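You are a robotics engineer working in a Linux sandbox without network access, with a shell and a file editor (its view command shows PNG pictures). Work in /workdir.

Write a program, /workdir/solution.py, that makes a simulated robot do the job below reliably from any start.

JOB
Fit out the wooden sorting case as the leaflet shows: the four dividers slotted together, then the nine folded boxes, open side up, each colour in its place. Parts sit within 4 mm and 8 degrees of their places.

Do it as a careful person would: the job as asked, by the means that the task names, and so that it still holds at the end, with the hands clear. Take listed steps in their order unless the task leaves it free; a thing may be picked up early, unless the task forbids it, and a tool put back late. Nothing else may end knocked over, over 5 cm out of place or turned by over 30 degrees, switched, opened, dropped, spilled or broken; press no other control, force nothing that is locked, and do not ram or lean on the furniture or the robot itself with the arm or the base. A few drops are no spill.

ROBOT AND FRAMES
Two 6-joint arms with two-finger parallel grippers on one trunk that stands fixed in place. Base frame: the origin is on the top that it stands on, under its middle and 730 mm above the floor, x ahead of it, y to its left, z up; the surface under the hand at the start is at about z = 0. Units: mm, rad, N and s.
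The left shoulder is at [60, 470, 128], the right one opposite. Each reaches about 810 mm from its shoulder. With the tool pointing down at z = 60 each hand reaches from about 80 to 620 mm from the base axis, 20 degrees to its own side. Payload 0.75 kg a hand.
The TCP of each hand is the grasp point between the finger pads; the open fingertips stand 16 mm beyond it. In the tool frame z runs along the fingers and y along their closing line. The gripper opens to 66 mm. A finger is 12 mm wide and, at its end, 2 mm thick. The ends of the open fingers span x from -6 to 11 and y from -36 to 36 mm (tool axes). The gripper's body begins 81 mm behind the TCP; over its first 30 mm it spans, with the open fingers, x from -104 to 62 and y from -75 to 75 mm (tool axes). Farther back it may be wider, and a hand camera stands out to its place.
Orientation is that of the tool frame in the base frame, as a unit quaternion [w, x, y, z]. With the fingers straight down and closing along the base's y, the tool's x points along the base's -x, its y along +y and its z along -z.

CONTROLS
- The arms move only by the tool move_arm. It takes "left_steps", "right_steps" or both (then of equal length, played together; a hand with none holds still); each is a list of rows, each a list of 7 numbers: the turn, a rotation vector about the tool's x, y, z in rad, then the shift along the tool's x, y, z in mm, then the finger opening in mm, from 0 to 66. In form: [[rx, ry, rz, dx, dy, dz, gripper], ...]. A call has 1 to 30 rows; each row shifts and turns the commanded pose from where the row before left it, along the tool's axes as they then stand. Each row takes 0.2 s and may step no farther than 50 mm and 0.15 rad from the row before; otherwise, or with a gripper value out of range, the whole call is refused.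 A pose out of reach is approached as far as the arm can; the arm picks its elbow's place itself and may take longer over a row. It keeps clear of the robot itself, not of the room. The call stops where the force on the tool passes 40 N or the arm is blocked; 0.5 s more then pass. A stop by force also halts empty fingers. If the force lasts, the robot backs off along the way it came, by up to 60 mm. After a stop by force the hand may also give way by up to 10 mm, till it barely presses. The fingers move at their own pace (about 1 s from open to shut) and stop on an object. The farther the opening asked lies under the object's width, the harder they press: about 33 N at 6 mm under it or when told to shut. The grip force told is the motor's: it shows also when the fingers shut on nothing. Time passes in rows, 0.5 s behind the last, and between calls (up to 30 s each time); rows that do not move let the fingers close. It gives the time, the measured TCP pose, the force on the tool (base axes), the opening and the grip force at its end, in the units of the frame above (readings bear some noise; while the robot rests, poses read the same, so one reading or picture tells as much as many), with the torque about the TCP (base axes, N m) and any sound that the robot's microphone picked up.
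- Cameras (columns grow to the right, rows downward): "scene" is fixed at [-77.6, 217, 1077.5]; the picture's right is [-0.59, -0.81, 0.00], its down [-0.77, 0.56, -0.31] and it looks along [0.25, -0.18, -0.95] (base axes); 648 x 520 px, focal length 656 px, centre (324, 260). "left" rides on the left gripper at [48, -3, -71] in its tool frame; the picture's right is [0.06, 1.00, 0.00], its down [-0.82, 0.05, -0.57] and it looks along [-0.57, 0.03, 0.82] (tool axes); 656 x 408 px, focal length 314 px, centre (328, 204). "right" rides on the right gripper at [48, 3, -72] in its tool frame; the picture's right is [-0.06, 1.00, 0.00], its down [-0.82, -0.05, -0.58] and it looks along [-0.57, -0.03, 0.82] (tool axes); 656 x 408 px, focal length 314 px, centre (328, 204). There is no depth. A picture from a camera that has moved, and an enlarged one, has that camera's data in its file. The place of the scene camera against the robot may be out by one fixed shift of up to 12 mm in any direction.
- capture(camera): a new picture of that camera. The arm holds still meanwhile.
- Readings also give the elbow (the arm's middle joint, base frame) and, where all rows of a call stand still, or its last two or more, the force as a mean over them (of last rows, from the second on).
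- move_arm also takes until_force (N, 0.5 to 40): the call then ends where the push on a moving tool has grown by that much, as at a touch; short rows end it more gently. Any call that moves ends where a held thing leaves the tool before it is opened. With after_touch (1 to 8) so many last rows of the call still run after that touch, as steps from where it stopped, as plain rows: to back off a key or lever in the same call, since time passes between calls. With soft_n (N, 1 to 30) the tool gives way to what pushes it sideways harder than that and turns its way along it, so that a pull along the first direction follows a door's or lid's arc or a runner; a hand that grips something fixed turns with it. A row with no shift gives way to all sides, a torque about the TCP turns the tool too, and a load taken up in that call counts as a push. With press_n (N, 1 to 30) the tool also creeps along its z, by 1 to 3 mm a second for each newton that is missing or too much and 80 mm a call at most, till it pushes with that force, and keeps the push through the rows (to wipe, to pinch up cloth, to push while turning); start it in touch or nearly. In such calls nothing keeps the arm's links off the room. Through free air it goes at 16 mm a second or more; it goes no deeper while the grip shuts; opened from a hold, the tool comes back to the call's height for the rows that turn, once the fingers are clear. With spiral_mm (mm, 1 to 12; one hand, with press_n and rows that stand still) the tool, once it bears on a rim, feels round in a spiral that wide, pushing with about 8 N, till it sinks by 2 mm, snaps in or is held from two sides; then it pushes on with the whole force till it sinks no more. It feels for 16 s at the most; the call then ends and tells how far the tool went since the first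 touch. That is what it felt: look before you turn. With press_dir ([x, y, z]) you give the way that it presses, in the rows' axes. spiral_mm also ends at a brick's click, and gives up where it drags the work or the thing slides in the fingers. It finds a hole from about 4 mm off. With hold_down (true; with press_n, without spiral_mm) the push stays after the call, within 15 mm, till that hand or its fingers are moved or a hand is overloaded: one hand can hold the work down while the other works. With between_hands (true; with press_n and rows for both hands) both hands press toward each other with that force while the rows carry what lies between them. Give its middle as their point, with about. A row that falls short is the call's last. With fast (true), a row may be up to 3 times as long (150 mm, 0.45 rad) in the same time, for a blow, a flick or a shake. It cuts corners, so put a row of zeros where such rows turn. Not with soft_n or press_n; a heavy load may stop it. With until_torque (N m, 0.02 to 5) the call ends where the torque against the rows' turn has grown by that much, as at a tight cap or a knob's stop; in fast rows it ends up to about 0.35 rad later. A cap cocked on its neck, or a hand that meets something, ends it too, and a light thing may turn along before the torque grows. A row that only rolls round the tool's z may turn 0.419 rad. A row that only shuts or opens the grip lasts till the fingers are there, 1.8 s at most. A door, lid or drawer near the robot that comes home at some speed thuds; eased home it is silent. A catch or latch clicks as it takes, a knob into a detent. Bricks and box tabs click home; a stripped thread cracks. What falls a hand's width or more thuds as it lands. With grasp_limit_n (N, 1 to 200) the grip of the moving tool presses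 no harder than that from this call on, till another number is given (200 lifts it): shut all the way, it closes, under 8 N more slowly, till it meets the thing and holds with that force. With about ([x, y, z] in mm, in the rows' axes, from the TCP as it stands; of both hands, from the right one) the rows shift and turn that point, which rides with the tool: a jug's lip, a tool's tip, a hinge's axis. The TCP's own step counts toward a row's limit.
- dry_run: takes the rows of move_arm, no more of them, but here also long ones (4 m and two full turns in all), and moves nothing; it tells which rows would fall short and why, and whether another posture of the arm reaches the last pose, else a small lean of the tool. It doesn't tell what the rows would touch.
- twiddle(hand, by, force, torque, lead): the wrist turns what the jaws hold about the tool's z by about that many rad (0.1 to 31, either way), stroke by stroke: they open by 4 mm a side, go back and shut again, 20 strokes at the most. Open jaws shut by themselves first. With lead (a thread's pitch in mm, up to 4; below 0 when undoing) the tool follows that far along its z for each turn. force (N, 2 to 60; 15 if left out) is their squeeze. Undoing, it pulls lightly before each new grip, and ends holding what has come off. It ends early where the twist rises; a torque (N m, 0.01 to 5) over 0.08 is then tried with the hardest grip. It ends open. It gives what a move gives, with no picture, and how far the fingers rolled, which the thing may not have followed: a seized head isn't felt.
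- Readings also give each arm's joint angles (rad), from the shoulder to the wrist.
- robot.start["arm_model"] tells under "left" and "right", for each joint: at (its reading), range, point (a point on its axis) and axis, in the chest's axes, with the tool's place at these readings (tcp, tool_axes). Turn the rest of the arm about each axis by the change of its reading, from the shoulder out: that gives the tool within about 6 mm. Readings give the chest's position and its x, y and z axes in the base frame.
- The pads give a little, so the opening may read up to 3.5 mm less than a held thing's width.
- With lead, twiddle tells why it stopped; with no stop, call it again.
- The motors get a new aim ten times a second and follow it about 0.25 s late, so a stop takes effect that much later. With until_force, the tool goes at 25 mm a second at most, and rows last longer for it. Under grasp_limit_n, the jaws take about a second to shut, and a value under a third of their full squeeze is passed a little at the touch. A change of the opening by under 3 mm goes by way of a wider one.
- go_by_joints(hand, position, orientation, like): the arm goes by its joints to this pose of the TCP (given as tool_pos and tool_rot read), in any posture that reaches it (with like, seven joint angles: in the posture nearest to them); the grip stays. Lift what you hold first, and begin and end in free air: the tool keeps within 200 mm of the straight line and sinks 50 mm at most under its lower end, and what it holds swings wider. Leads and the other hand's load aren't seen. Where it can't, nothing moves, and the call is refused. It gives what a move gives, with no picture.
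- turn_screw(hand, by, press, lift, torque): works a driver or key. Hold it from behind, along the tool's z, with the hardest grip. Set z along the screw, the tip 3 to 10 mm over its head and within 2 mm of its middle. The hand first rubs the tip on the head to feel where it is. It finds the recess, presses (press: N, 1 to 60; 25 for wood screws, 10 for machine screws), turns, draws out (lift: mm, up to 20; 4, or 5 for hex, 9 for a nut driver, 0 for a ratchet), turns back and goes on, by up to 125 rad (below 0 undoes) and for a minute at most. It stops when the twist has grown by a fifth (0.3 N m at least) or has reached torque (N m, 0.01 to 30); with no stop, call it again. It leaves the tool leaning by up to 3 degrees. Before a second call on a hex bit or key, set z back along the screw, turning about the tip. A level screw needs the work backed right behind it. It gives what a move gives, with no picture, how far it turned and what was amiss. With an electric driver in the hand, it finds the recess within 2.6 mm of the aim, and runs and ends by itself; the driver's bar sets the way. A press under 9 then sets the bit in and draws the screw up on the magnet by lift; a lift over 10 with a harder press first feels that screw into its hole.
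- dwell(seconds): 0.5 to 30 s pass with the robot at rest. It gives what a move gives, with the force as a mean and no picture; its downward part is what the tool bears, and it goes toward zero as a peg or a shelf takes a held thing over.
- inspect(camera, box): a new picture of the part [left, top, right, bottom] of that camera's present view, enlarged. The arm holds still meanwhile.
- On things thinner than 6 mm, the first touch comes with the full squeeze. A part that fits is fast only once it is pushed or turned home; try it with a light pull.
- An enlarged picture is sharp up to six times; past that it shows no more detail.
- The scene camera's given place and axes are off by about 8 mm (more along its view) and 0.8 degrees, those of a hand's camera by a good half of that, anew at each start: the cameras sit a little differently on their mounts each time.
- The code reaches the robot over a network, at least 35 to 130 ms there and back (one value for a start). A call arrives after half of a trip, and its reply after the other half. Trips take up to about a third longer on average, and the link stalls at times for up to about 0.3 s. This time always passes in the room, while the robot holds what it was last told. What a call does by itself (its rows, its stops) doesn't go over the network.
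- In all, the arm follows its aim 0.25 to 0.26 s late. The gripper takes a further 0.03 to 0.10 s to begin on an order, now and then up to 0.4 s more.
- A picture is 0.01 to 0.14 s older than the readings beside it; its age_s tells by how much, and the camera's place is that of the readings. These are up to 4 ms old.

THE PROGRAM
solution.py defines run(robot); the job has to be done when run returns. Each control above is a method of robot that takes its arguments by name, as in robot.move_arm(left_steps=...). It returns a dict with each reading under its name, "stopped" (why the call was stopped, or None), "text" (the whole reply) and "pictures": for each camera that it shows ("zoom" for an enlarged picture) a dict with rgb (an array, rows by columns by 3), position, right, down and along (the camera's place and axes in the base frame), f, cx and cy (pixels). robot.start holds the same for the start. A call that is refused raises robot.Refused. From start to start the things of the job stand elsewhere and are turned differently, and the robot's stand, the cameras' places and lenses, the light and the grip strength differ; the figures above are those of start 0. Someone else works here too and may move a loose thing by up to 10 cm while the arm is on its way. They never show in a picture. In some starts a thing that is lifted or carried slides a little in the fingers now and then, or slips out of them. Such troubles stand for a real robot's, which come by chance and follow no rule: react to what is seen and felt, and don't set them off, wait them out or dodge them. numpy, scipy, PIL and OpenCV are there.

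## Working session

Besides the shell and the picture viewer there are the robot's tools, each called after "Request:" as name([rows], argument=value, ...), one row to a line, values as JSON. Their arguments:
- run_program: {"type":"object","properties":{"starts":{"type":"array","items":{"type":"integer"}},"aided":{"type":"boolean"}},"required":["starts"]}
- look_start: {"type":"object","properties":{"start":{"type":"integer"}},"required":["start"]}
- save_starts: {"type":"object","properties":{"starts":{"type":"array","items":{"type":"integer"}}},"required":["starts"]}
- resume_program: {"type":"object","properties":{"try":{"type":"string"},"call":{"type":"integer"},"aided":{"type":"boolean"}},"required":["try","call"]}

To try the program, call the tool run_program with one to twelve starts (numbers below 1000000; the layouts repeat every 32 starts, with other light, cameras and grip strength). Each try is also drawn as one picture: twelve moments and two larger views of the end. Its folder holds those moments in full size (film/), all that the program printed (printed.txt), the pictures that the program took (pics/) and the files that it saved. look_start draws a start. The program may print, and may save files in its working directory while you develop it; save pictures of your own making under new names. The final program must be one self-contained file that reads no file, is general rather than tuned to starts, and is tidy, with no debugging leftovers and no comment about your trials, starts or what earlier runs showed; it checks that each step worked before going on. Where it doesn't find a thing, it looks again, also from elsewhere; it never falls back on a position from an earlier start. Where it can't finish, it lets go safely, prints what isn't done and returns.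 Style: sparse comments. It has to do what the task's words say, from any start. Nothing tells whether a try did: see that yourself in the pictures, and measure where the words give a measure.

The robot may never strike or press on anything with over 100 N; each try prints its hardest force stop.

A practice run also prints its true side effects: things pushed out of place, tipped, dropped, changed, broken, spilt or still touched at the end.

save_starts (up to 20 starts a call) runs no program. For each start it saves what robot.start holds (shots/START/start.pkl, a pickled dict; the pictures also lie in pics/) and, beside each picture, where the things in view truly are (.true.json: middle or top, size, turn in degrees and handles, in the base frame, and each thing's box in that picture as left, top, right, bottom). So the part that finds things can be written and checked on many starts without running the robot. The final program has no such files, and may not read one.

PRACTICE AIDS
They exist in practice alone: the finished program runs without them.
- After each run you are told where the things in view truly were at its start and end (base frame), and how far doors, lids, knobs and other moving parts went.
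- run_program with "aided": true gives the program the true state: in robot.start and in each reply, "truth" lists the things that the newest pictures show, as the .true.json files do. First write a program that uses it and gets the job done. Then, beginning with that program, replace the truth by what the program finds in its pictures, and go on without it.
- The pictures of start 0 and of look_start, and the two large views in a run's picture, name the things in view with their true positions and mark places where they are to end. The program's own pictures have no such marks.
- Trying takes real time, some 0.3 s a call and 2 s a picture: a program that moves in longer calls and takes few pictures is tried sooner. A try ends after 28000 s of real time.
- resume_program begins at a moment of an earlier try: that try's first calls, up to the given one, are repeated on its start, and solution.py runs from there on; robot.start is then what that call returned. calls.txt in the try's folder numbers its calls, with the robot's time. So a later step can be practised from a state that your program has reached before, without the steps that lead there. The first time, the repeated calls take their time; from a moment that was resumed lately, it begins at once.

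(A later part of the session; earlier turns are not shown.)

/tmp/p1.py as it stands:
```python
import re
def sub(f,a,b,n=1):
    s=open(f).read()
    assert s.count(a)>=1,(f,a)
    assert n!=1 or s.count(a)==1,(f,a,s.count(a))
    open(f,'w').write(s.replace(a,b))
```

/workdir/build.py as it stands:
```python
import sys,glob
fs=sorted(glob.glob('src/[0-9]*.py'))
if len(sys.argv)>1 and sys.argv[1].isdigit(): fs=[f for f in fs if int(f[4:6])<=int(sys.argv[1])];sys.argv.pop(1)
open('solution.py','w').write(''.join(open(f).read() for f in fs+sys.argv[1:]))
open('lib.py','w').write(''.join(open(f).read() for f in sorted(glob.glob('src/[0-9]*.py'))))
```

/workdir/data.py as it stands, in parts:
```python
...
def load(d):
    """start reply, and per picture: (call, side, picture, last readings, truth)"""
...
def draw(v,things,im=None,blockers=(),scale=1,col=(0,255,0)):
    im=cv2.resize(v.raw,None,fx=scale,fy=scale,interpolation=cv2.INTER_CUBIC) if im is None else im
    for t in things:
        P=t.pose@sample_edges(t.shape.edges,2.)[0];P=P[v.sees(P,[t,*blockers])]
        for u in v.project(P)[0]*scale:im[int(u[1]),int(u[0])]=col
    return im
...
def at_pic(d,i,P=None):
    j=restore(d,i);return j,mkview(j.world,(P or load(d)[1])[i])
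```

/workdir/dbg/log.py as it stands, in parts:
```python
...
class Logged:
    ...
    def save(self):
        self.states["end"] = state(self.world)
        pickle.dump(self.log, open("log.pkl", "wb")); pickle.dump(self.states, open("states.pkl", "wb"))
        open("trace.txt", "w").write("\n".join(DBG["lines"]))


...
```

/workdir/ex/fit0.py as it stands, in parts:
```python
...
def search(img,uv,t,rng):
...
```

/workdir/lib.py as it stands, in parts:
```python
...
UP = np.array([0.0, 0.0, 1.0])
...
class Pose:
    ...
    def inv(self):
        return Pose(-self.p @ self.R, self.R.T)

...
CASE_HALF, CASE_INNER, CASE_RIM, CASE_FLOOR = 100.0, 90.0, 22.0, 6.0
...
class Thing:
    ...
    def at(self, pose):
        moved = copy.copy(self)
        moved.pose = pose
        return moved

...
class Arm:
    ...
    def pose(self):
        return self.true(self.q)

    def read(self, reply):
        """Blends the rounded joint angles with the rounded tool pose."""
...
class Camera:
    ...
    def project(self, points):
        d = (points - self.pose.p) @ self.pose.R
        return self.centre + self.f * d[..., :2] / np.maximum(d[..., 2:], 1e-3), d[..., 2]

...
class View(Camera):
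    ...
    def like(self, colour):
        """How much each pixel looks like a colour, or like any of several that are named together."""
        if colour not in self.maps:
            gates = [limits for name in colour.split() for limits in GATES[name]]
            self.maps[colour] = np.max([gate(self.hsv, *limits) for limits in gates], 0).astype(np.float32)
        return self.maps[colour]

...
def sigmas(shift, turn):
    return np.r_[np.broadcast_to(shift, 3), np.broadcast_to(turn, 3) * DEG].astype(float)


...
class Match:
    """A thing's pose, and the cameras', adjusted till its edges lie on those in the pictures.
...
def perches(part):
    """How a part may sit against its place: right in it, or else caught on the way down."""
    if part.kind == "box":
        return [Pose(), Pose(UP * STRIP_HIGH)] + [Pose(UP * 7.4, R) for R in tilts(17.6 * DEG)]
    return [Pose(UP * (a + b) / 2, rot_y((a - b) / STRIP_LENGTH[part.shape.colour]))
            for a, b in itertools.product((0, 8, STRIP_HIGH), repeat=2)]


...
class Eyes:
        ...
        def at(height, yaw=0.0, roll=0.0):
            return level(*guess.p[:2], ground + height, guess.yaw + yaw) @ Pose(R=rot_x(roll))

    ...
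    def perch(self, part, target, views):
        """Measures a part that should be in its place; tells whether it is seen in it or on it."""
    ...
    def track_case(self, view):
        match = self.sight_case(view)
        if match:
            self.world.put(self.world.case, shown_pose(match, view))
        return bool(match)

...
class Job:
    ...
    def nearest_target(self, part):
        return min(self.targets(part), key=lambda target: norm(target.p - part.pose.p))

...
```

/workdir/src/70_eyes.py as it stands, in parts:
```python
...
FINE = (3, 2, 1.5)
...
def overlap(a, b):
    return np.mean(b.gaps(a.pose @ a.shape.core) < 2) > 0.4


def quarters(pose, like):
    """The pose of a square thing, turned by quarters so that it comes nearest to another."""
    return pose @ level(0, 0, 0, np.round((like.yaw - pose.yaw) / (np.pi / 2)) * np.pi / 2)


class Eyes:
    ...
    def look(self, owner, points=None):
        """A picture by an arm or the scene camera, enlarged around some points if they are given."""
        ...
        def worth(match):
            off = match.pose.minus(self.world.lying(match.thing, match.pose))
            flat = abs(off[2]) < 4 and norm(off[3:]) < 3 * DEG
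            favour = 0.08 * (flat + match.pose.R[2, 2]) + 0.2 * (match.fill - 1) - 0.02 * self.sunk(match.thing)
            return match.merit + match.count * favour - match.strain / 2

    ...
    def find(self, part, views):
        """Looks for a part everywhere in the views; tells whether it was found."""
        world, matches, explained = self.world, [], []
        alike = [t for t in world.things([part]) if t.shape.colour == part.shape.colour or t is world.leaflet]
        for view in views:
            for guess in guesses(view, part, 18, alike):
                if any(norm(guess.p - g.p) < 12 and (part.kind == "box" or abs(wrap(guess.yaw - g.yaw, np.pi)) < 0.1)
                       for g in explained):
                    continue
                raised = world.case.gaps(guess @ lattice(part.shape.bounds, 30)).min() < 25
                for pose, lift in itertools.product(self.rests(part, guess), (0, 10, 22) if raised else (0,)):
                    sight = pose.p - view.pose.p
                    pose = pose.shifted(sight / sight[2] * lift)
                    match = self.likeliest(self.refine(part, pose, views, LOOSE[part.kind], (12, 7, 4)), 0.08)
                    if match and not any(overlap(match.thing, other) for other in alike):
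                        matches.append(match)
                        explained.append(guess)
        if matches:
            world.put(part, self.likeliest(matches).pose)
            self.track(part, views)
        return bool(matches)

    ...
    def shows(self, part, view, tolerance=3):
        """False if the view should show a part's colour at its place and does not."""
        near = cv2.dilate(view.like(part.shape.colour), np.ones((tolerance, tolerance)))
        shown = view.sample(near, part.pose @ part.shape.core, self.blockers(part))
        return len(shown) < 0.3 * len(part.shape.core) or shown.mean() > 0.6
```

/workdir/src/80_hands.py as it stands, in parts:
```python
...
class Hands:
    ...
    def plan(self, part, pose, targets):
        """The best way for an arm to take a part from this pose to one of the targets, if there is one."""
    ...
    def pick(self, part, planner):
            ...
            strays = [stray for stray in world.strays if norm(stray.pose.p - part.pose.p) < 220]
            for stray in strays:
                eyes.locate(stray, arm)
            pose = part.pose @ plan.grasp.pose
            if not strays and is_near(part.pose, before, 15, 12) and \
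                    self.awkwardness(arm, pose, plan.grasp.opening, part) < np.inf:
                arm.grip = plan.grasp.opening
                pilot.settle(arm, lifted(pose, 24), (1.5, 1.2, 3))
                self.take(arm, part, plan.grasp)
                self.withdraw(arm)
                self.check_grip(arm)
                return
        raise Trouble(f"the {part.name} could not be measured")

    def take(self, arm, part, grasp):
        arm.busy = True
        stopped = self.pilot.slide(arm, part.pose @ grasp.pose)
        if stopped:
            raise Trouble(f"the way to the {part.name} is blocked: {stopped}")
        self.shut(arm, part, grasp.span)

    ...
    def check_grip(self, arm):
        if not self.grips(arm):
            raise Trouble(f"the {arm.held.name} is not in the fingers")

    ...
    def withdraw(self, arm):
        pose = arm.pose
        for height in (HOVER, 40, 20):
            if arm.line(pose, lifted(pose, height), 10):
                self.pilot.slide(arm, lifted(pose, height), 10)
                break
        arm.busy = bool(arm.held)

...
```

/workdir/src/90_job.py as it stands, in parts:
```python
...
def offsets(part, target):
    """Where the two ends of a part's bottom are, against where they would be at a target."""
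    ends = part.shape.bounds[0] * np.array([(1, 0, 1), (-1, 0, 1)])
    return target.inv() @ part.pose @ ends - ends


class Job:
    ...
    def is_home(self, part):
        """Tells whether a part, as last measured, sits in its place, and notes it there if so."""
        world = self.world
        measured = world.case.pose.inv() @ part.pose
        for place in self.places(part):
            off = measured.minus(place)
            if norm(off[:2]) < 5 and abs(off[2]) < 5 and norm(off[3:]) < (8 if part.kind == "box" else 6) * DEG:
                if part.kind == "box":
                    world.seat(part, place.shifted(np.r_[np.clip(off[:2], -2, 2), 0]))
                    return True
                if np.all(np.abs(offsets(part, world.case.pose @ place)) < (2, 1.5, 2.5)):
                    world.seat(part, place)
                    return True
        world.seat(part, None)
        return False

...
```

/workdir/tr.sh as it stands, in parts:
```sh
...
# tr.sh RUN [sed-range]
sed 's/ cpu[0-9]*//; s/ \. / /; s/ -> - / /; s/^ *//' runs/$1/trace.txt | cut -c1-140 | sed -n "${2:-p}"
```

```bash
cd /workdir && for s in 12 17 21; do echo == $s; grep -v " case \(scene\|left\|right\) " runs/019_start$s/trace.txt | grep -B6 -A12 "! .*not in the fingers" | sed 's/ cpu[0-9]*//; s/  */ /g' | cut -c1-150; done; echo; grep -v " case \(scene\|left\|right\) " runs/019_start13/trace.txt | grep -B13 -A6 "! drop_in the yellow" | sed 's/ cpu[0-9]*//; s/  */ /g' | cut -c1-170
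```

```text
== 12
 589.4 c348 p125 slide right (119.3 81.4 100.2 y-89.8 t168) 10 -> - [-0.2 -0. -0.2]
 589.4 c348 p125 > pick green box .
 589.4 c348 p125 route green box -> plan 1.5 left g0.0 open66 (328.4 147.4 28.3 y0.6 t0) 
 596.4 c351 p126 track green box . -> True (120.3 81.0 12.5 y0.0 t1) s0.83 n202
 603.8 c355 p126 settle left (124.1 80.9 57.5 y-180.0 t179) . -> - [0. 0.1 0.6]
 605.6 c356 p126 slide left (124.1 81.0 33.5 y-180.0 t179) -> - [-0.5 0.7 -0.6]
 610.4 c357 p126 ! shut the green box is not in the fingers
 610.4 c357 p126 ! pick the green box is not in the fingers
 610.4 c357 p126 > recover green box
 613.8 c359 p126 slide left (123.4 82.1 95.4 y179.9 t179) 10 -> - [-0.5 0.2 0.5]
 613.8 c359 p126 > seek green box
 613.8 c359 p126 > locate green box
 616.7 c362 p127 track green box . -> False (120.3 81.0 22.0 y0.0 t1) s0.51 n86
 616.7 c362 p127 track green box . -> True (68.9 137.7 12.5 y5.8 t1) s0.91 n73
 616.7 c362 p127 find green box . -> True (68.9 137.7 12.5 y5.8 t1)
 616.7 c362 p127 is_home green box -> False (-54.3 -259.6 3.1 y95.2 t1)
 616.7 c362 p127 > pick green box .
 616.7 c362 p127 route green box -> plan 1.5 left g0.0 open66 (328.4 147.4 28.3 y0.6 t0) 
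 618.6 c364 p128 track green box . -> True (70.1 138.4 12.3 y6.1 t0) s0.83 n209
 620.6 c365 p128 settle left (73.7 138.7 57.2 y-173.9 t180) . -> - [ 0.5 -0.3 0.4]
== 17
 406.6 c225 p89 slide right (102.5 -0.8 98.1 y179.9 t180) 10 -> - [ 0.1 -0.9 -0.6]
 406.6 c225 p89 > pick orange box .
 406.6 c225 p89 route orange box -> plan 1.5 left g0.0 open66 (385.1 105.4 28.0 y91.1 t0) 
 414.7 c228 p90 track orange box . -> True (100.5 -0.7 13.2 y90.9 t2) s0.83 n197
 416.6 c229 p90 settle left (104.5 -1.2 58.1 y-179.1 t178) . -> - [ 0.1 -1. 0.7]
 418.4 c230 p90 slide left (104.5 -0.9 34.1 y-179.1 t178) -> - [-0.3 -0.9 0. ]
 423.2 c231 p90 ! shut the orange box is not in the fingers
 423.2 c231 p90 ! pick the orange box is not in the fingers
 423.2 c231 p90 > recover orange box
 426.9 c233 p90 slide left (104.3 -2.1 96.3 y-179.2 t178) 10 -> - [-0.1 -0.6 -0.6]
 426.9 c233 p90 > seek orange box
 426.9 c233 p90 > locate orange box
 434.1 c237 p91 track orange box . -> False (100.5 -0.7 22.0 y90.9 t2) s0.21 n105
 434.1 c237 p91 track orange box . -> True (102.5 -87.7 12.4 y-0.6 t1) s0.86 n106
 434.1 c237 p91 find orange box . -> True (102.5 -87.7 12.4 y-0.6 t1)
 434.1 c237 p91 is_home orange box -> False (187.8 -224.9 4.2 y88.3 t1)
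 434.1 c237 p91 > pick orange box .
 434.1 c237 p91 route orange box -> plan 2.8 left g0.0 open66 (385.1 105.4 28.0 y1.1 t0) 
 443.9 c241 p92 track orange box . -> True (100.9 -91.4 12.2 y-0.3 t0) s0.79 n198
 445.8 c242 p92 settle left (97.6 -91.4 57.2 y-0.3 t180) . -> - [ 0.4 -0.3 0.4]
== 21
 657.2 c371 p120 > fit white box
 657.2 c371 p120 > pick white box .
 657.2 c371 p120 route white box -> plan 4.4 left g0.6 open66 (296.6 135.4 28.1 y1.3 t0) 
 660.4 c373 p121 track white box . -> True (118.7 -134.7 12.9 y16.9 t1) s0.81 n191
 662.3 c374 p121 settle left (118.6 -135.1 58.3 y106.8 t169) . -> - [1.1 0.2 0.2]
 664.0 c375 p121 slide left (118.7 -135.0 34.3 y106.8 t169) -> - [ 0.6 -2.8 8. ]
 668.6 c376 p121 ! shut the white box is not in the fingers
 668.6 c376 p121 ! pick the white box is not in the fingers
 668.6 c376 p121 > recover white box
 671.9 c378 p121 slide left (118.5 -136.1 101.7 y106.9 t169) 10 -> - [-0.7 -0.2 0.9]
 671.9 c378 p121 > seek white box
 671.9 c378 p121 > locate white box
 679.5 c382 p122 track white box . -> False (118.7 -134.7 22.0 y16.9 t1) s0.49 n105
 679.5 c382 p122 track white box . -> True (82.9 -77.4 24.6 y13.9 t27) s0.67 n96
 679.5 c382 p122 find white box . -> True (82.9 -77.4 24.6 y13.9 t27)
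 679.5 c382 p122 is_home white box -> False (279.9 146.6 16.4 y-167.5 t27)
 679.5 c382 p122 > pick white box .
 679.5 c382 p122 route white box -> plan 4.4 left g1.2 open66 (296.6 135.4 28.1 y1.3 t0) 
 685.3 c385 p123 track white box . -> True (84.6 -91.5 13.6 y8.0 t2) s0.81 n168
 685.3 c385 p123 route white box -> plan 2.8 left g0.6 open66 (296.6 135.4 28.1 y1.3 t0) 

 476.6 c272 p101 track yellow box . -> True (126.0 -153.0 19.4 y26.6 t1) s0.77 n279
 478.7 c273 p101 settle right (129.6 -158.6 63.4 y116.5 t169) . -> - [-1. 0.8 0.3]
 480.5 c274 p101 slide right (129.3 -158.8 39.4 y116.5 t169) -> - [-0.1 -0.1 1.2]
 482.2 c275 p101 shut right yellow box 53.0 -> - w53.4 (2.4 0.0 22.1 y90.0 t168)
 484.6 c276 p101 slide right (129.8 -158.1 105.1 y116.4 t169) 10 -> - [-0.4 0.4 1.7]
 484.6 c276 p101 > drop_in right (61.3 61.3 19.5 y90.0 t0)
 491.2 c279 p102 check_hold right . -> True (2.6 -0.5 19.6 y87.2 t167) in case (64.4 60.9 77.6 y91.0 t8) 1 views s0.61 n309
 493.3 c280 p102 settle right (395.2 14.2 79.9 y86.8 t167) . 8 -> - [-0.7 -0.5 -1.8]
 493.3 c281 p103 check_hold right . -> True (2.2 -0.4 19.4 y87.3 t167) in case (62.2 60.7 50.9 y89.8 t0) 1 views s0.65 n320
 495.3 c282 p103 slide right (394.7 14.2 48.9 y86.9 t167) -> - [-1.3 2.2 4.5]
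 499.1 c284 p103 slide right (399.0 16.1 93.0 y87.3 t166) 10 -> - [-0.6 0.3 1.2]
 500.1 c286 p104 perch yellow box (391.6 20.1 28.0 y-0.4 t0) . -> True ('s0.94 n64', array([[-0.3, -3.4, 8.4], [-0.3, -4.1, 8.5]]))
 500.1 c286 p104 is_home yellow box -> False (61.0 61.1 27.4 y89.2 t17)
 500.1 c286 p104 ! drop_in the yellow box is not seen to sit in its cell
 500.1 c286 p104 > recover yellow box
 500.1 c286 p104 > seek yellow box
 500.1 c286 p104 > look_over .
 505.6 c289 p105 > locate case
 508.7 c292 p107 perch yellow box (392.5 19.5 29.4 y-90.3 t0) . -> True ('s0.92 n95', array([[ 5. , -0. , 0.2], [ 2.6, -0.7, 16. ]]))
 508.7 c292 p107 is_home yellow box -> False (61.1 60.9 27.0 y-0.8 t17)
```

```bash
cd /workdir && grep -h -B2 "! drop_in the white" runs/019_*/trace.txt | grep perch | sed 's/  */ /g' | cut -c1-170; cat > /tmp/t4.py <<'E'
import sys,re; sys.path.insert(0,'.')
from data import *
ims=[]
for d in sys.argv[1:]:
    d='runs/'+d
    L=[l for l in open(d+'/trace.txt') if 'perch white box' in l]
    i=int(re.search(r' p(\d+) ',L[0])[1])
    j,v=at_pic(d,i);w=j.world;b=w.boxes[-1];j.eyes.track_case(v)
    t=j.nearest_target(b);j.eyes.perch(b,t,[v])
    uv=v.project(t.p)[0].astype(int);x0,y0=max(uv[0]-110,0),max(uv[1]-100,0)
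    a=draw(v,[b.at(t)],scale=2)[2*y0:2*y0+400,2*x0:2*x0+440]
    m=cv2.resize((v.like('white')*255).astype(np.uint8),None,fx=2,fy=2)[2*y0:2*y0+400,2*x0:2*x0+440]
    ims.append(np.vstack([a,np.dstack([m]*3)]))
Image.fromarray(np.hstack(ims)).save('o.png')
E
python /tmp/t4.py 019_start12 019_start14 019_start19
```

```text
 796.7 c474 p152 cpu71 perch white box (267.6 23.6 28.3 y90.5 t0) . -> True ('s0.72 n70', array([[ 8.4, 1.9, 1. ], [ 6. , 1. , 16.8]]))
 770.1 c454 p142 cpu73 perch white box (268.7 21.1 28.1 y-0.3 t0) . -> True ('s0.67 n76', array([[-1.2, 6.8, 9.5], [-1.2, 6. , 9. ]]))
 776.2 c449 p144 cpu71 perch white box (250.5 33.1 28.5 y88.5 t0) . -> True ('s0.67 n66', array([[-2.2, 3. , 15.8], [-4.7, 3.9, -0.1]]))
 739.7 c414 p128 cpu74 perch white box (262.9 42.5 28.3 y0.9 t1) . -> True ('s0.68 n76', array([[-0.1, -4.3, 8.6], [-0.1, -3.8, 8.4]]))
 596.1 c346 p123 cpu55 perch white box (200.0 -10.9 28.3 y-3.8 t0) . -> True ('s0.66 n74', array([[-2.4, 6.9, 9.3], [-2.4, 6.4, 9. ]]))
 733.8 c429 p130 cpu74 perch white box (256.3 24.7 28.3 y90.3 t0) . -> True ('s0.65 n80', array([[ 0.7, -0.3, 15.3], [ 0.7, -0.5, 15.4]]))
```

View /workdir/o.png

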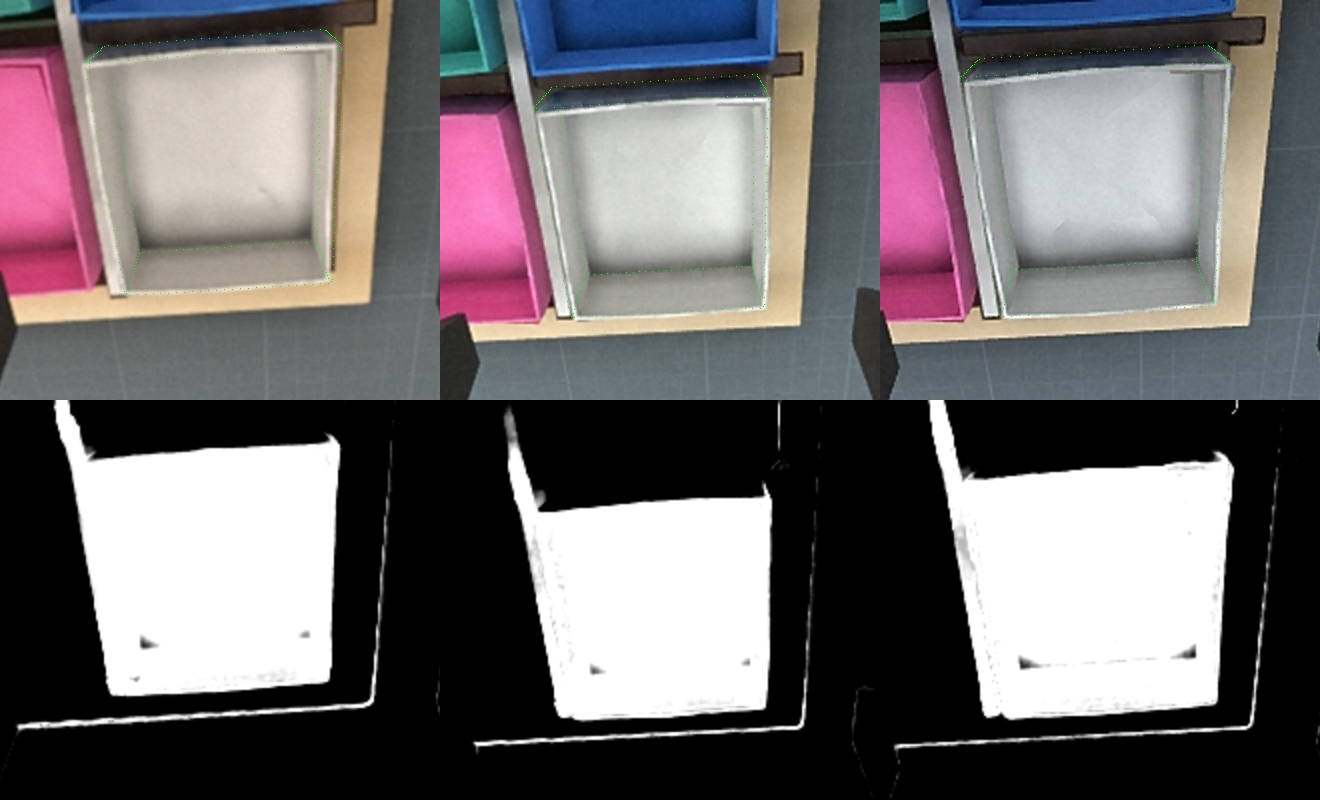

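```bash
cd /workdir && cat > /tmp/t5.py <<'E'
import sys,re; sys.path.insert(0,'.')
from data import *
R=[]
for d in sys.argv[1:]:
    d='runs/'+d;P=load(d)[1]
    T=open(d+'/trace.txt').read().split('\n');last=None
    for k,l in enumerate(T):
        if '> drop_in' in l:last='d'
        if '> look_over' in l:last=None
        m=re.search(r' p(\d+) cpu\d+ perch (\w+ box)',l)
        if m and last:
            i=int(m[1]);j,v=at_pic(d,i,P);w=j.world;b=[b for b in w.boxes if b.name==m[2]][0];j.eyes.track_case(v)
            t=j.nearest_target(b);around=[x for x in (w.case,*w.seats) if x is not b]
            sp=sigmas((2, 2, 0.3), (0.5, 0.5, 2));o=[]
            for outline,edges in (((5,3,2,2),()),((),(5,3,2,1.5)),((5,3),(3,2,1.5))):
                ms=[Match(b.at(t@p),[v],sp,sigmas(.01,.001),around,outline,edges) for p in perches(b)]
                s=np.array([x.support-x.strain/2/max(x.count,1) for x in ms]);o+=[s[0],s[0]-s[1:].max()]
            R.append((d[5:],i,b.name,o))
pickle.dump(R,open('/tmp/perch.pkl','wb'))
for r in R:
    if min(r[3][1::2])<0.02:print(r[:3],np.array(r[3]))
A=np.array([r[3] for r in R]);print(len(A),np.percentile(A,[2,10,50],axis=0))
E
time python /tmp/t5.py $(ls runs | grep "01[89]_")
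```

```text
('018_start10', 93, 'red box') [ 0.44 -0.5   0.5  -0.12  0.5  -0.12]
('018_start10', 132, 'purple box') [ 0.6   0.03  0.61 -0.09  0.76  0.16]
('018_start10', 140, 'white box') [ 0.71 -0.01  0.68 -0.08  0.68 -0.07]
('018_start2', 136, 'blue box') [0.69 0.01 0.73 0.1  0.73 0.13]
('018_start2', 140, 'purple box') [ 0.94  0.38  0.59 -0.    0.64  0.1 ]
('018_start2', 149, 'white box') [ 0.35 -0.32  0.77  0.17  0.59 -0.02]
('019_start12', 135, 'teal box') [ 0.77  0.14  0.64 -0.01  0.64 -0.01]
('019_start12', 148, 'pink box') [ 0.72 -0.01  0.55 -0.09  0.65  0.03]
('019_start12', 152, 'white box') [ 0.56 -0.13  0.76  0.1   0.62  0.03]
('019_start13', 104, 'yellow box') [ 0.49 -0.42  0.45 -0.23  0.54 -0.17]
('019_start13', 142, 'white box') [ 0.53 -0.11  0.79  0.17  0.66  0.03]
('019_start14', 144, 'white box') [ 0.46 -0.18  0.79  0.12  0.79  0.17]
('019_start17', 124, 'pink box') [ 0.78 -0.01  0.75  0.17  0.76  0.2 ]
('019_start17', 128, 'white box') [ 0.58 -0.08  0.79  0.22  0.78  0.19]
('019_start18', 94, 'red box') [0.91 0.34 0.57 0.   0.57 0.01]
('019_start19', 123, 'white box') [ 0.5  -0.13  0.75  0.08  0.58 -0.02]
('019_start20', 104, 'yellow box') [ 0.66  0.01  0.64 -0.02  0.69  0.01]
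('019_start20', 130, 'white box') [ 0.57 -0.05  0.78  0.25  0.61  0.09]
('019_start21', 93, 'orange box') [ 0.73  0.11  0.56 -0.02  0.75  0.23]
('019_start22', 93, 'red box') [ 0.93  0.38  0.49 -0.14  0.54 -0.09]
('019_start26', 97, 'orange box') [ 0.87  0.28  0.57 -0.07  0.55 -0.09]
146 [[ 0.49 -0.19  0.55 -0.1   0.55 -0.09]
 [ 0.7   0.03  0.66  0.05  0.65  0.04]
 [ 0.88  0.29  0.75  0.14  0.75  0.14]]
real	0m29.062s
user	0m29.140s
sys	0m0.120s
```

```bash
cd /workdir && cat > /tmp/e2.py <<'E'
exec(open('/tmp/p1.py').read())
sub('src/70_eyes.py','''        spread, outline, edges = (sigmas((2, 2, 0.3), (0.5, 0.5, 2)), (5, 3, 2, 2), ()) if part.kind == "box" else \\
            (sigmas(2, (0.01, 1, 1)), (), (9, 5) + FINE)
        around = [t for t in (self.world.case, *self.world.seats) if t is not part]
        matches = [Match(part.at(target @ perch), views, spread, sigmas(0.01, 0.001), around, outline, edges)
                   for perch in perches(part)]
        best = max(matches, key=lambda m: m.support + 0.045 * (m is matches[0]) - m.strain / 2 / max(m.count, 1))
''','''        def worth(fits):
            return np.mean([m.support - m.strain / 2 / max(m.count, 1) for m in fits]) + 0.045 * (fits is options[0])

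        if part.kind == "box":
            spread, ways = sigmas((2, 2, 0.3), (0.5, 0.5, 2)), [((5, 3, 2, 2), ()), ((), (5,) + FINE)]
        else:
            spread, ways = sigmas(2, (0.01, 1, 1)), [((), (9, 5) + FINE)]
        around = [t for t in (self.world.case, *self.world.seats) if t is not part]
        options = [[Match(part.at(target @ perch), views, spread, sigmas(0.01, 0.001), around, *way) for way in ways]
                   for perch in perches(part)]
        best = max(max(options, key=worth), key=lambda match: match.support)
''')
sub('src/90_job.py','''                if np.all(np.abs(offsets(part, world.case.pose @ place)) < (2, 1.5, 2.5)):''','''                if np.all(np.abs(offsets(part, world.case.pose @ place) + UP) < (2, 1.5, 3.5)):''')
E
python /tmp/e2.py; python build.py dbg/log.py; cat > /tmp/t5.py <<'E'
import sys,re; sys.path.insert(0,'.')
from data import *
R=[]
for d in sys.argv[1:]:
    d='runs/'+d;P=load(d)[1]
    T=open(d+'/trace.txt').read().split('\n');last=None
    for k,l in enumerate(T):
        if '> drop_in' in l:last='d'
        if '> look_over' in l:last='o'
        m=re.search(r' p(\d+) cpu\d+ perch (\w+ box)',l)
        if m:
            i=int(m[1]);j,v=at_pic(d,i,P);w=j.world;b=[b for b in w.boxes if b.name==m[2]][0]
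            if last=='d':j.eyes.track_case(v);V=[v]
            else:
                if R and R[-1][:2]==(d[5:],i):V=Vold
                else:
                    k0=max(q for q in range(i) if P[q]['side']=='scene')
                    V=[x for x in map(j.eyes.align,[at_pic(d,k0,P)[1],v]) if x]
                Vold=V
            t=j.nearest_target(b);around=[x for x in (w.case,*w.seats) if x is not b]
            sp=sigmas((2, 2, 0.3), (0.5, 0.5, 2));S=[]
            for outline,edges in (((5,3,2,2),()),((),(5,3,2,1.5))):
                ms=[Match(b.at(t@p),V,sp,sigmas(.01,.001),around,outline,edges) for p in perches(b)]
                S.append([x.support-x.strain/2/max(x.count,1) for x in ms])
            s=np.mean(S,0)
            R.append((d[5:],i,b.name,last,len(V),np.array([S[0][0],S[1][0],s[0]-s[1:].max()])))
for r in R:
    if r[5][2]<0.03:print(*r)
for k in 'do':
    A=np.array([r[5] for r in R if r[3]==k]);print(k,len(A),np.percentile(A,[2,10,50],axis=0))
E
time python /tmp/t5.py $(ls runs | grep "01[89]_")
```

```text
018_start10 93 red box d 1 [ 0.44  0.5  -0.31]
018_start10 96 red box o 2 [ 0.53  0.4  -0.38]
018_start10 98 red box o 2 [ 0.73  0.43 -0.28]
018_start10 100 red box o 2 [ 0.74  0.44 -0.28]
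018_start10 140 white box d 1 [ 0.71  0.68 -0.04]
018_start2 149 white box d 1 [ 0.35  0.77 -0.04]
019_start12 148 pink box d 1 [0.72 0.55 0.  ]
019_start12 152 white box d 1 [ 0.56  0.76 -0.01]
019_start13 104 yellow box d 1 [ 0.49  0.45 -0.33]
019_start13 107 yellow box o 2 [ 0.3   0.41 -0.5 ]
019_start13 109 yellow box o 2 [ 0.31  0.41 -0.5 ]
019_start13 111 yellow box o 2 [ 0.31  0.41 -0.49]
019_start14 144 white box d 1 [ 0.46  0.79 -0.02]
019_start19 123 white box d 1 [ 0.5   0.75 -0.02]
019_start20 104 yellow box d 1 [0.66 0.64 0.02]
d 146 [[ 0.49  0.55 -0.04]
 [ 0.7   0.66  0.09]
 [ 0.88  0.75  0.23]]
o 158 [[ 0.5   0.41 -0.36]
 [ 0.74  0.72  0.15]
 [ 0.85  0.78  0.23]]
real	1m2.023s
user	1m1.336s
sys	0m0.309s
```

```bash
cd /workdir && cat > /tmp/e3.py <<'E'
exec(open('/tmp/p1.py').read())
sub('src/70_eyes.py','''for m in fits]) + 0.045 * (fits is options[0])''','''for m in fits]) + favour * (fits is options[0])''')
sub('src/70_eyes.py','''            spread, ways = sigmas((2, 2, 0.3), (0.5, 0.5, 2)), [''','''            favour, spread, ways = 0.07, sigmas((2, 2, 0.3), (0.5, 0.5, 2)), [''')
sub('src/70_eyes.py','''            spread, ways = sigmas(2, (0.01, 1, 1)), [''','''            favour, spread, ways = 0.045, sigmas(2, (0.01, 1, 1)), [''')
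sub('src/70_eyes.py','''def quarters(''','''def is_wall(part, case):
    """A wall of the case can pass for a divider."""
    out = np.abs(case.pose.inv() @ part.pose @ part.shape.core)[:, :2].max(1)
    return np.mean(np.abs(out - CASE_HALF) < 10) > 0.7


def quarters(''')
sub('src/70_eyes.py','''if match and not any(overlap(match.thing, other) for other in alike):''','''if match and not is_wall(match.thing, world.case) and not any(overlap(match.thing, t) for t in alike):''')
sub('src/80_hands.py','''                self.take(arm, part, plan.grasp)
                self.withdraw(arm)
                self.check_grip(arm)
                return
''','''                if eyes.shows(part, eyes.look(arm), 9):
                    self.take(arm, part, plan.grasp)
                self.withdraw(arm)
                if arm.held:
                    return self.check_grip(arm)
''')
E
python /tmp/e3.py; python build.py dbg/log.py; cat > /tmp/t6.py <<'E'
import sys,re; sys.path.insert(0,'.')
import numpy as np
np.set_printoptions(precision=1,suppress=True,linewidth=200)
R=[]
num=r'\((-?[\d.]+) (-?[\d.]+) (-?[\d.]+) y(-?[\d.]+) t(\d+)\)'
for d in sys.argv[1:]:
    cur=None
    for l in open('runs/'+d+'/trace.txt'):
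        m=re.search(r'shut \w+ (\w+) box .*'+num,l)
        if m:cur=dict(d=d,c=m[1],shut=np.array(m.groups()[1:],float),h=[],sl=None)
        if not cur:continue
        m=re.search(r'p(\d+) cpu\d+ check_hold .*?True '+num,l)
        if m:cur['h'].append(np.array(m.groups()[1:],float));cur['p']=int(m[1])
        m=re.search(r'slide .*\[(.*)\]',l)
        if m and cur['h'] and cur['sl'] is None:cur['sl']=np.array(m[1].split(),float)
        m=re.search(r'is_home .*'+num,l)
        if m and cur['h']:cur['end']=np.array(m.groups(),float);R.append(cur);cur=None
D=np.array([(r['h'][-1]-r['shut'])[[0,1,2,4]] for r in R]);print(len(R),D.mean(0),D.std(0))
S=np.array([r['sl'] for r in R]);print(S.mean(0),S.std(0),np.percentile(S[:,2],[50,90,95,99]))
for r,x in zip(R,D):
    if abs(x[0])>2.5 or abs(x[2])>3 or x[3]**2>16 or r['sl'][2]>2.8 or abs(r['sl'][:2]).max()>1.8:print(r['d'],r['p'],r['c'],x,'slide',r['sl'],r['end'][[0,1,4]],len(r['h']))
E
python /tmp/t6.py $(ls runs | grep "01[89]_")
```

```text
146 [-0.2 -0.2 -0.9 -0.7] [1.  0.3 1.8 1.6]
[ 0.1 -0.2  0.5] [0.9 0.6 1. ] [0.4 1.8 2.2 3.6]
018_start10 92 red [ 3.4 -0.1 -3.7  2. ] slide [ 1.1 -0.5  3.1] [-62.3  60.6  18. ] 2
018_start10 139 white [-1.5 -0.1  0.9  1. ] slide [ 1.9 -1.4 -2.1] [ 63.3 -62.7   0. ] 2
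018_start11 101 yellow [ 0.9 -0.4  0.4  2. ] slide [ 1.9 -0.1  1.6] [63.2 61.5  0. ] 2
018_start11 113 blue [ 1.1  0.3 -3.3 -2. ] slide [-0.8 -0.2 -1.6] [59.8 -0.2  0. ] 2
018_start2 148 white [-1.1  0.  -3.6 -3. ] slide [-0.   0.7  1.7] [ 58.6 -63.4  18. ] 2
018_start25 117 blue [ 2.8 -0.6 -5.2  2. ] slide [ 0.1 -1.2  1.2] [60.4 -1.4  0. ] 2
018_start25 129 white [ 0.   0.1  0.1 -5. ] slide [-0.1 -0.5 -0.1] [ 60.6 -61.3   0. ] 2
019_start12 130 green [0.1 0.1 6.4 0. ] slide [-0.2  0.3 -0.4] [-61.5  -0.3   0. ] 2
019_start12 147 pink [-0.1 -0.5 -1.4 -2. ] slide [ 1.9 -0.9  2.3] [ -0.8 -59.5   0. ] 2
019_start12 151 white [-0.6 -0.1  3.4 -2. ] slide [0.2 0.3 1.2] [ 58.2 -62.7  17. ] 2
019_start13 103 yellow [-0.2 -0.4 -2.7 -1. ] slide [-1.3  2.2  4.5] [61.  61.1 17. ] 2
019_start15 118 yellow [-2.8 -0.2 -2.8  1. ] slide [-1.  -0.5  0.1] [61.3 61.   0. ] 2
019_start17 94 orange [ 0.1  0.  -4.2 -1. ] slide [-0.1  0.5  0.2] [-0.8 61.5  0. ] 2
019_start17 98 yellow [ 0.4  0.1 -3.3 -2. ] slide [-0.2  0.9  1.2] [60.4 61.   0. ] 2
019_start17 108 teal [-0.2  0.7  5.6 -2. ] slide [0.3 0.4 0.1] [-0.5 -0.   0. ] 2
019_start17 123 pink [ 2.6 -0.4  1.5 -1. ] slide [1.5 0.4 2.2] [ -0.2 -59.3   0. ] 3
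019_start17 127 white [ 1.   0.3 -3.1 -1. ] slide [ 1.1 -1.   0.5] [ 61.2 -61.5  18. ] 2
019_start18 101 yellow [-0.7 -0.3  5.1 -2. ] slide [ 1.1  0.2 -0.1] [61.2 61.9  0. ] 2
019_start18 109 teal [ -1.4  -1.5  -0.3 -10. ] slide [0.7 0.2 2.7] [-0.3  1.3  0. ] 2
019_start19 89 red [-0.8  0.1  3.5 -1. ] slide [ 0.6 -0.9  0.2] [-60.6  61.6   0. ] 2
019_start19 93 orange [-0.6 -0.2  1.1  6. ] slide [-0.   0.8  0.7] [-1.7 61.1  0. ] 2
019_start19 106 teal [ 2.6  0.   4.  -1. ] slide [ 1.8 -0.2  2.1] [-0.8  1.7  0. ] 2
019_start19 118 pink [ 0.9 -0.2 -3.2 -3. ] slide [-0.1  0.2  1.8] [  0.3 -61.1   0. ] 2
019_start20 99 orange [ 0.3 -0.2 -3.8 -2. ] slide [ 0.   0.5 -1.8] [-0.3 61.2  0. ] 2
019_start20 103 yellow [-1.7  0.2  0.4 -2. ] slide [ 2.4 -0.8  2.2] [61.5 63.3  0. ] 2
019_start20 129 white [ 0.9 -0.8 -2.8 -2. ] slide [ 1.9 -0.6  0.3] [ 60.6 -60.9   0. ] 2
019_start21 110 blue [ 0.7  0.3 -0.9  2. ] slide [2.3 0.7 4. ] [59.9  1.2  0. ] 2
019_start22 96 orange [ 0.4 -0.4 -2.2 -2. ] slide [ 1.  -2.1 -0.4] [ 2.  61.9  0. ] 2
```

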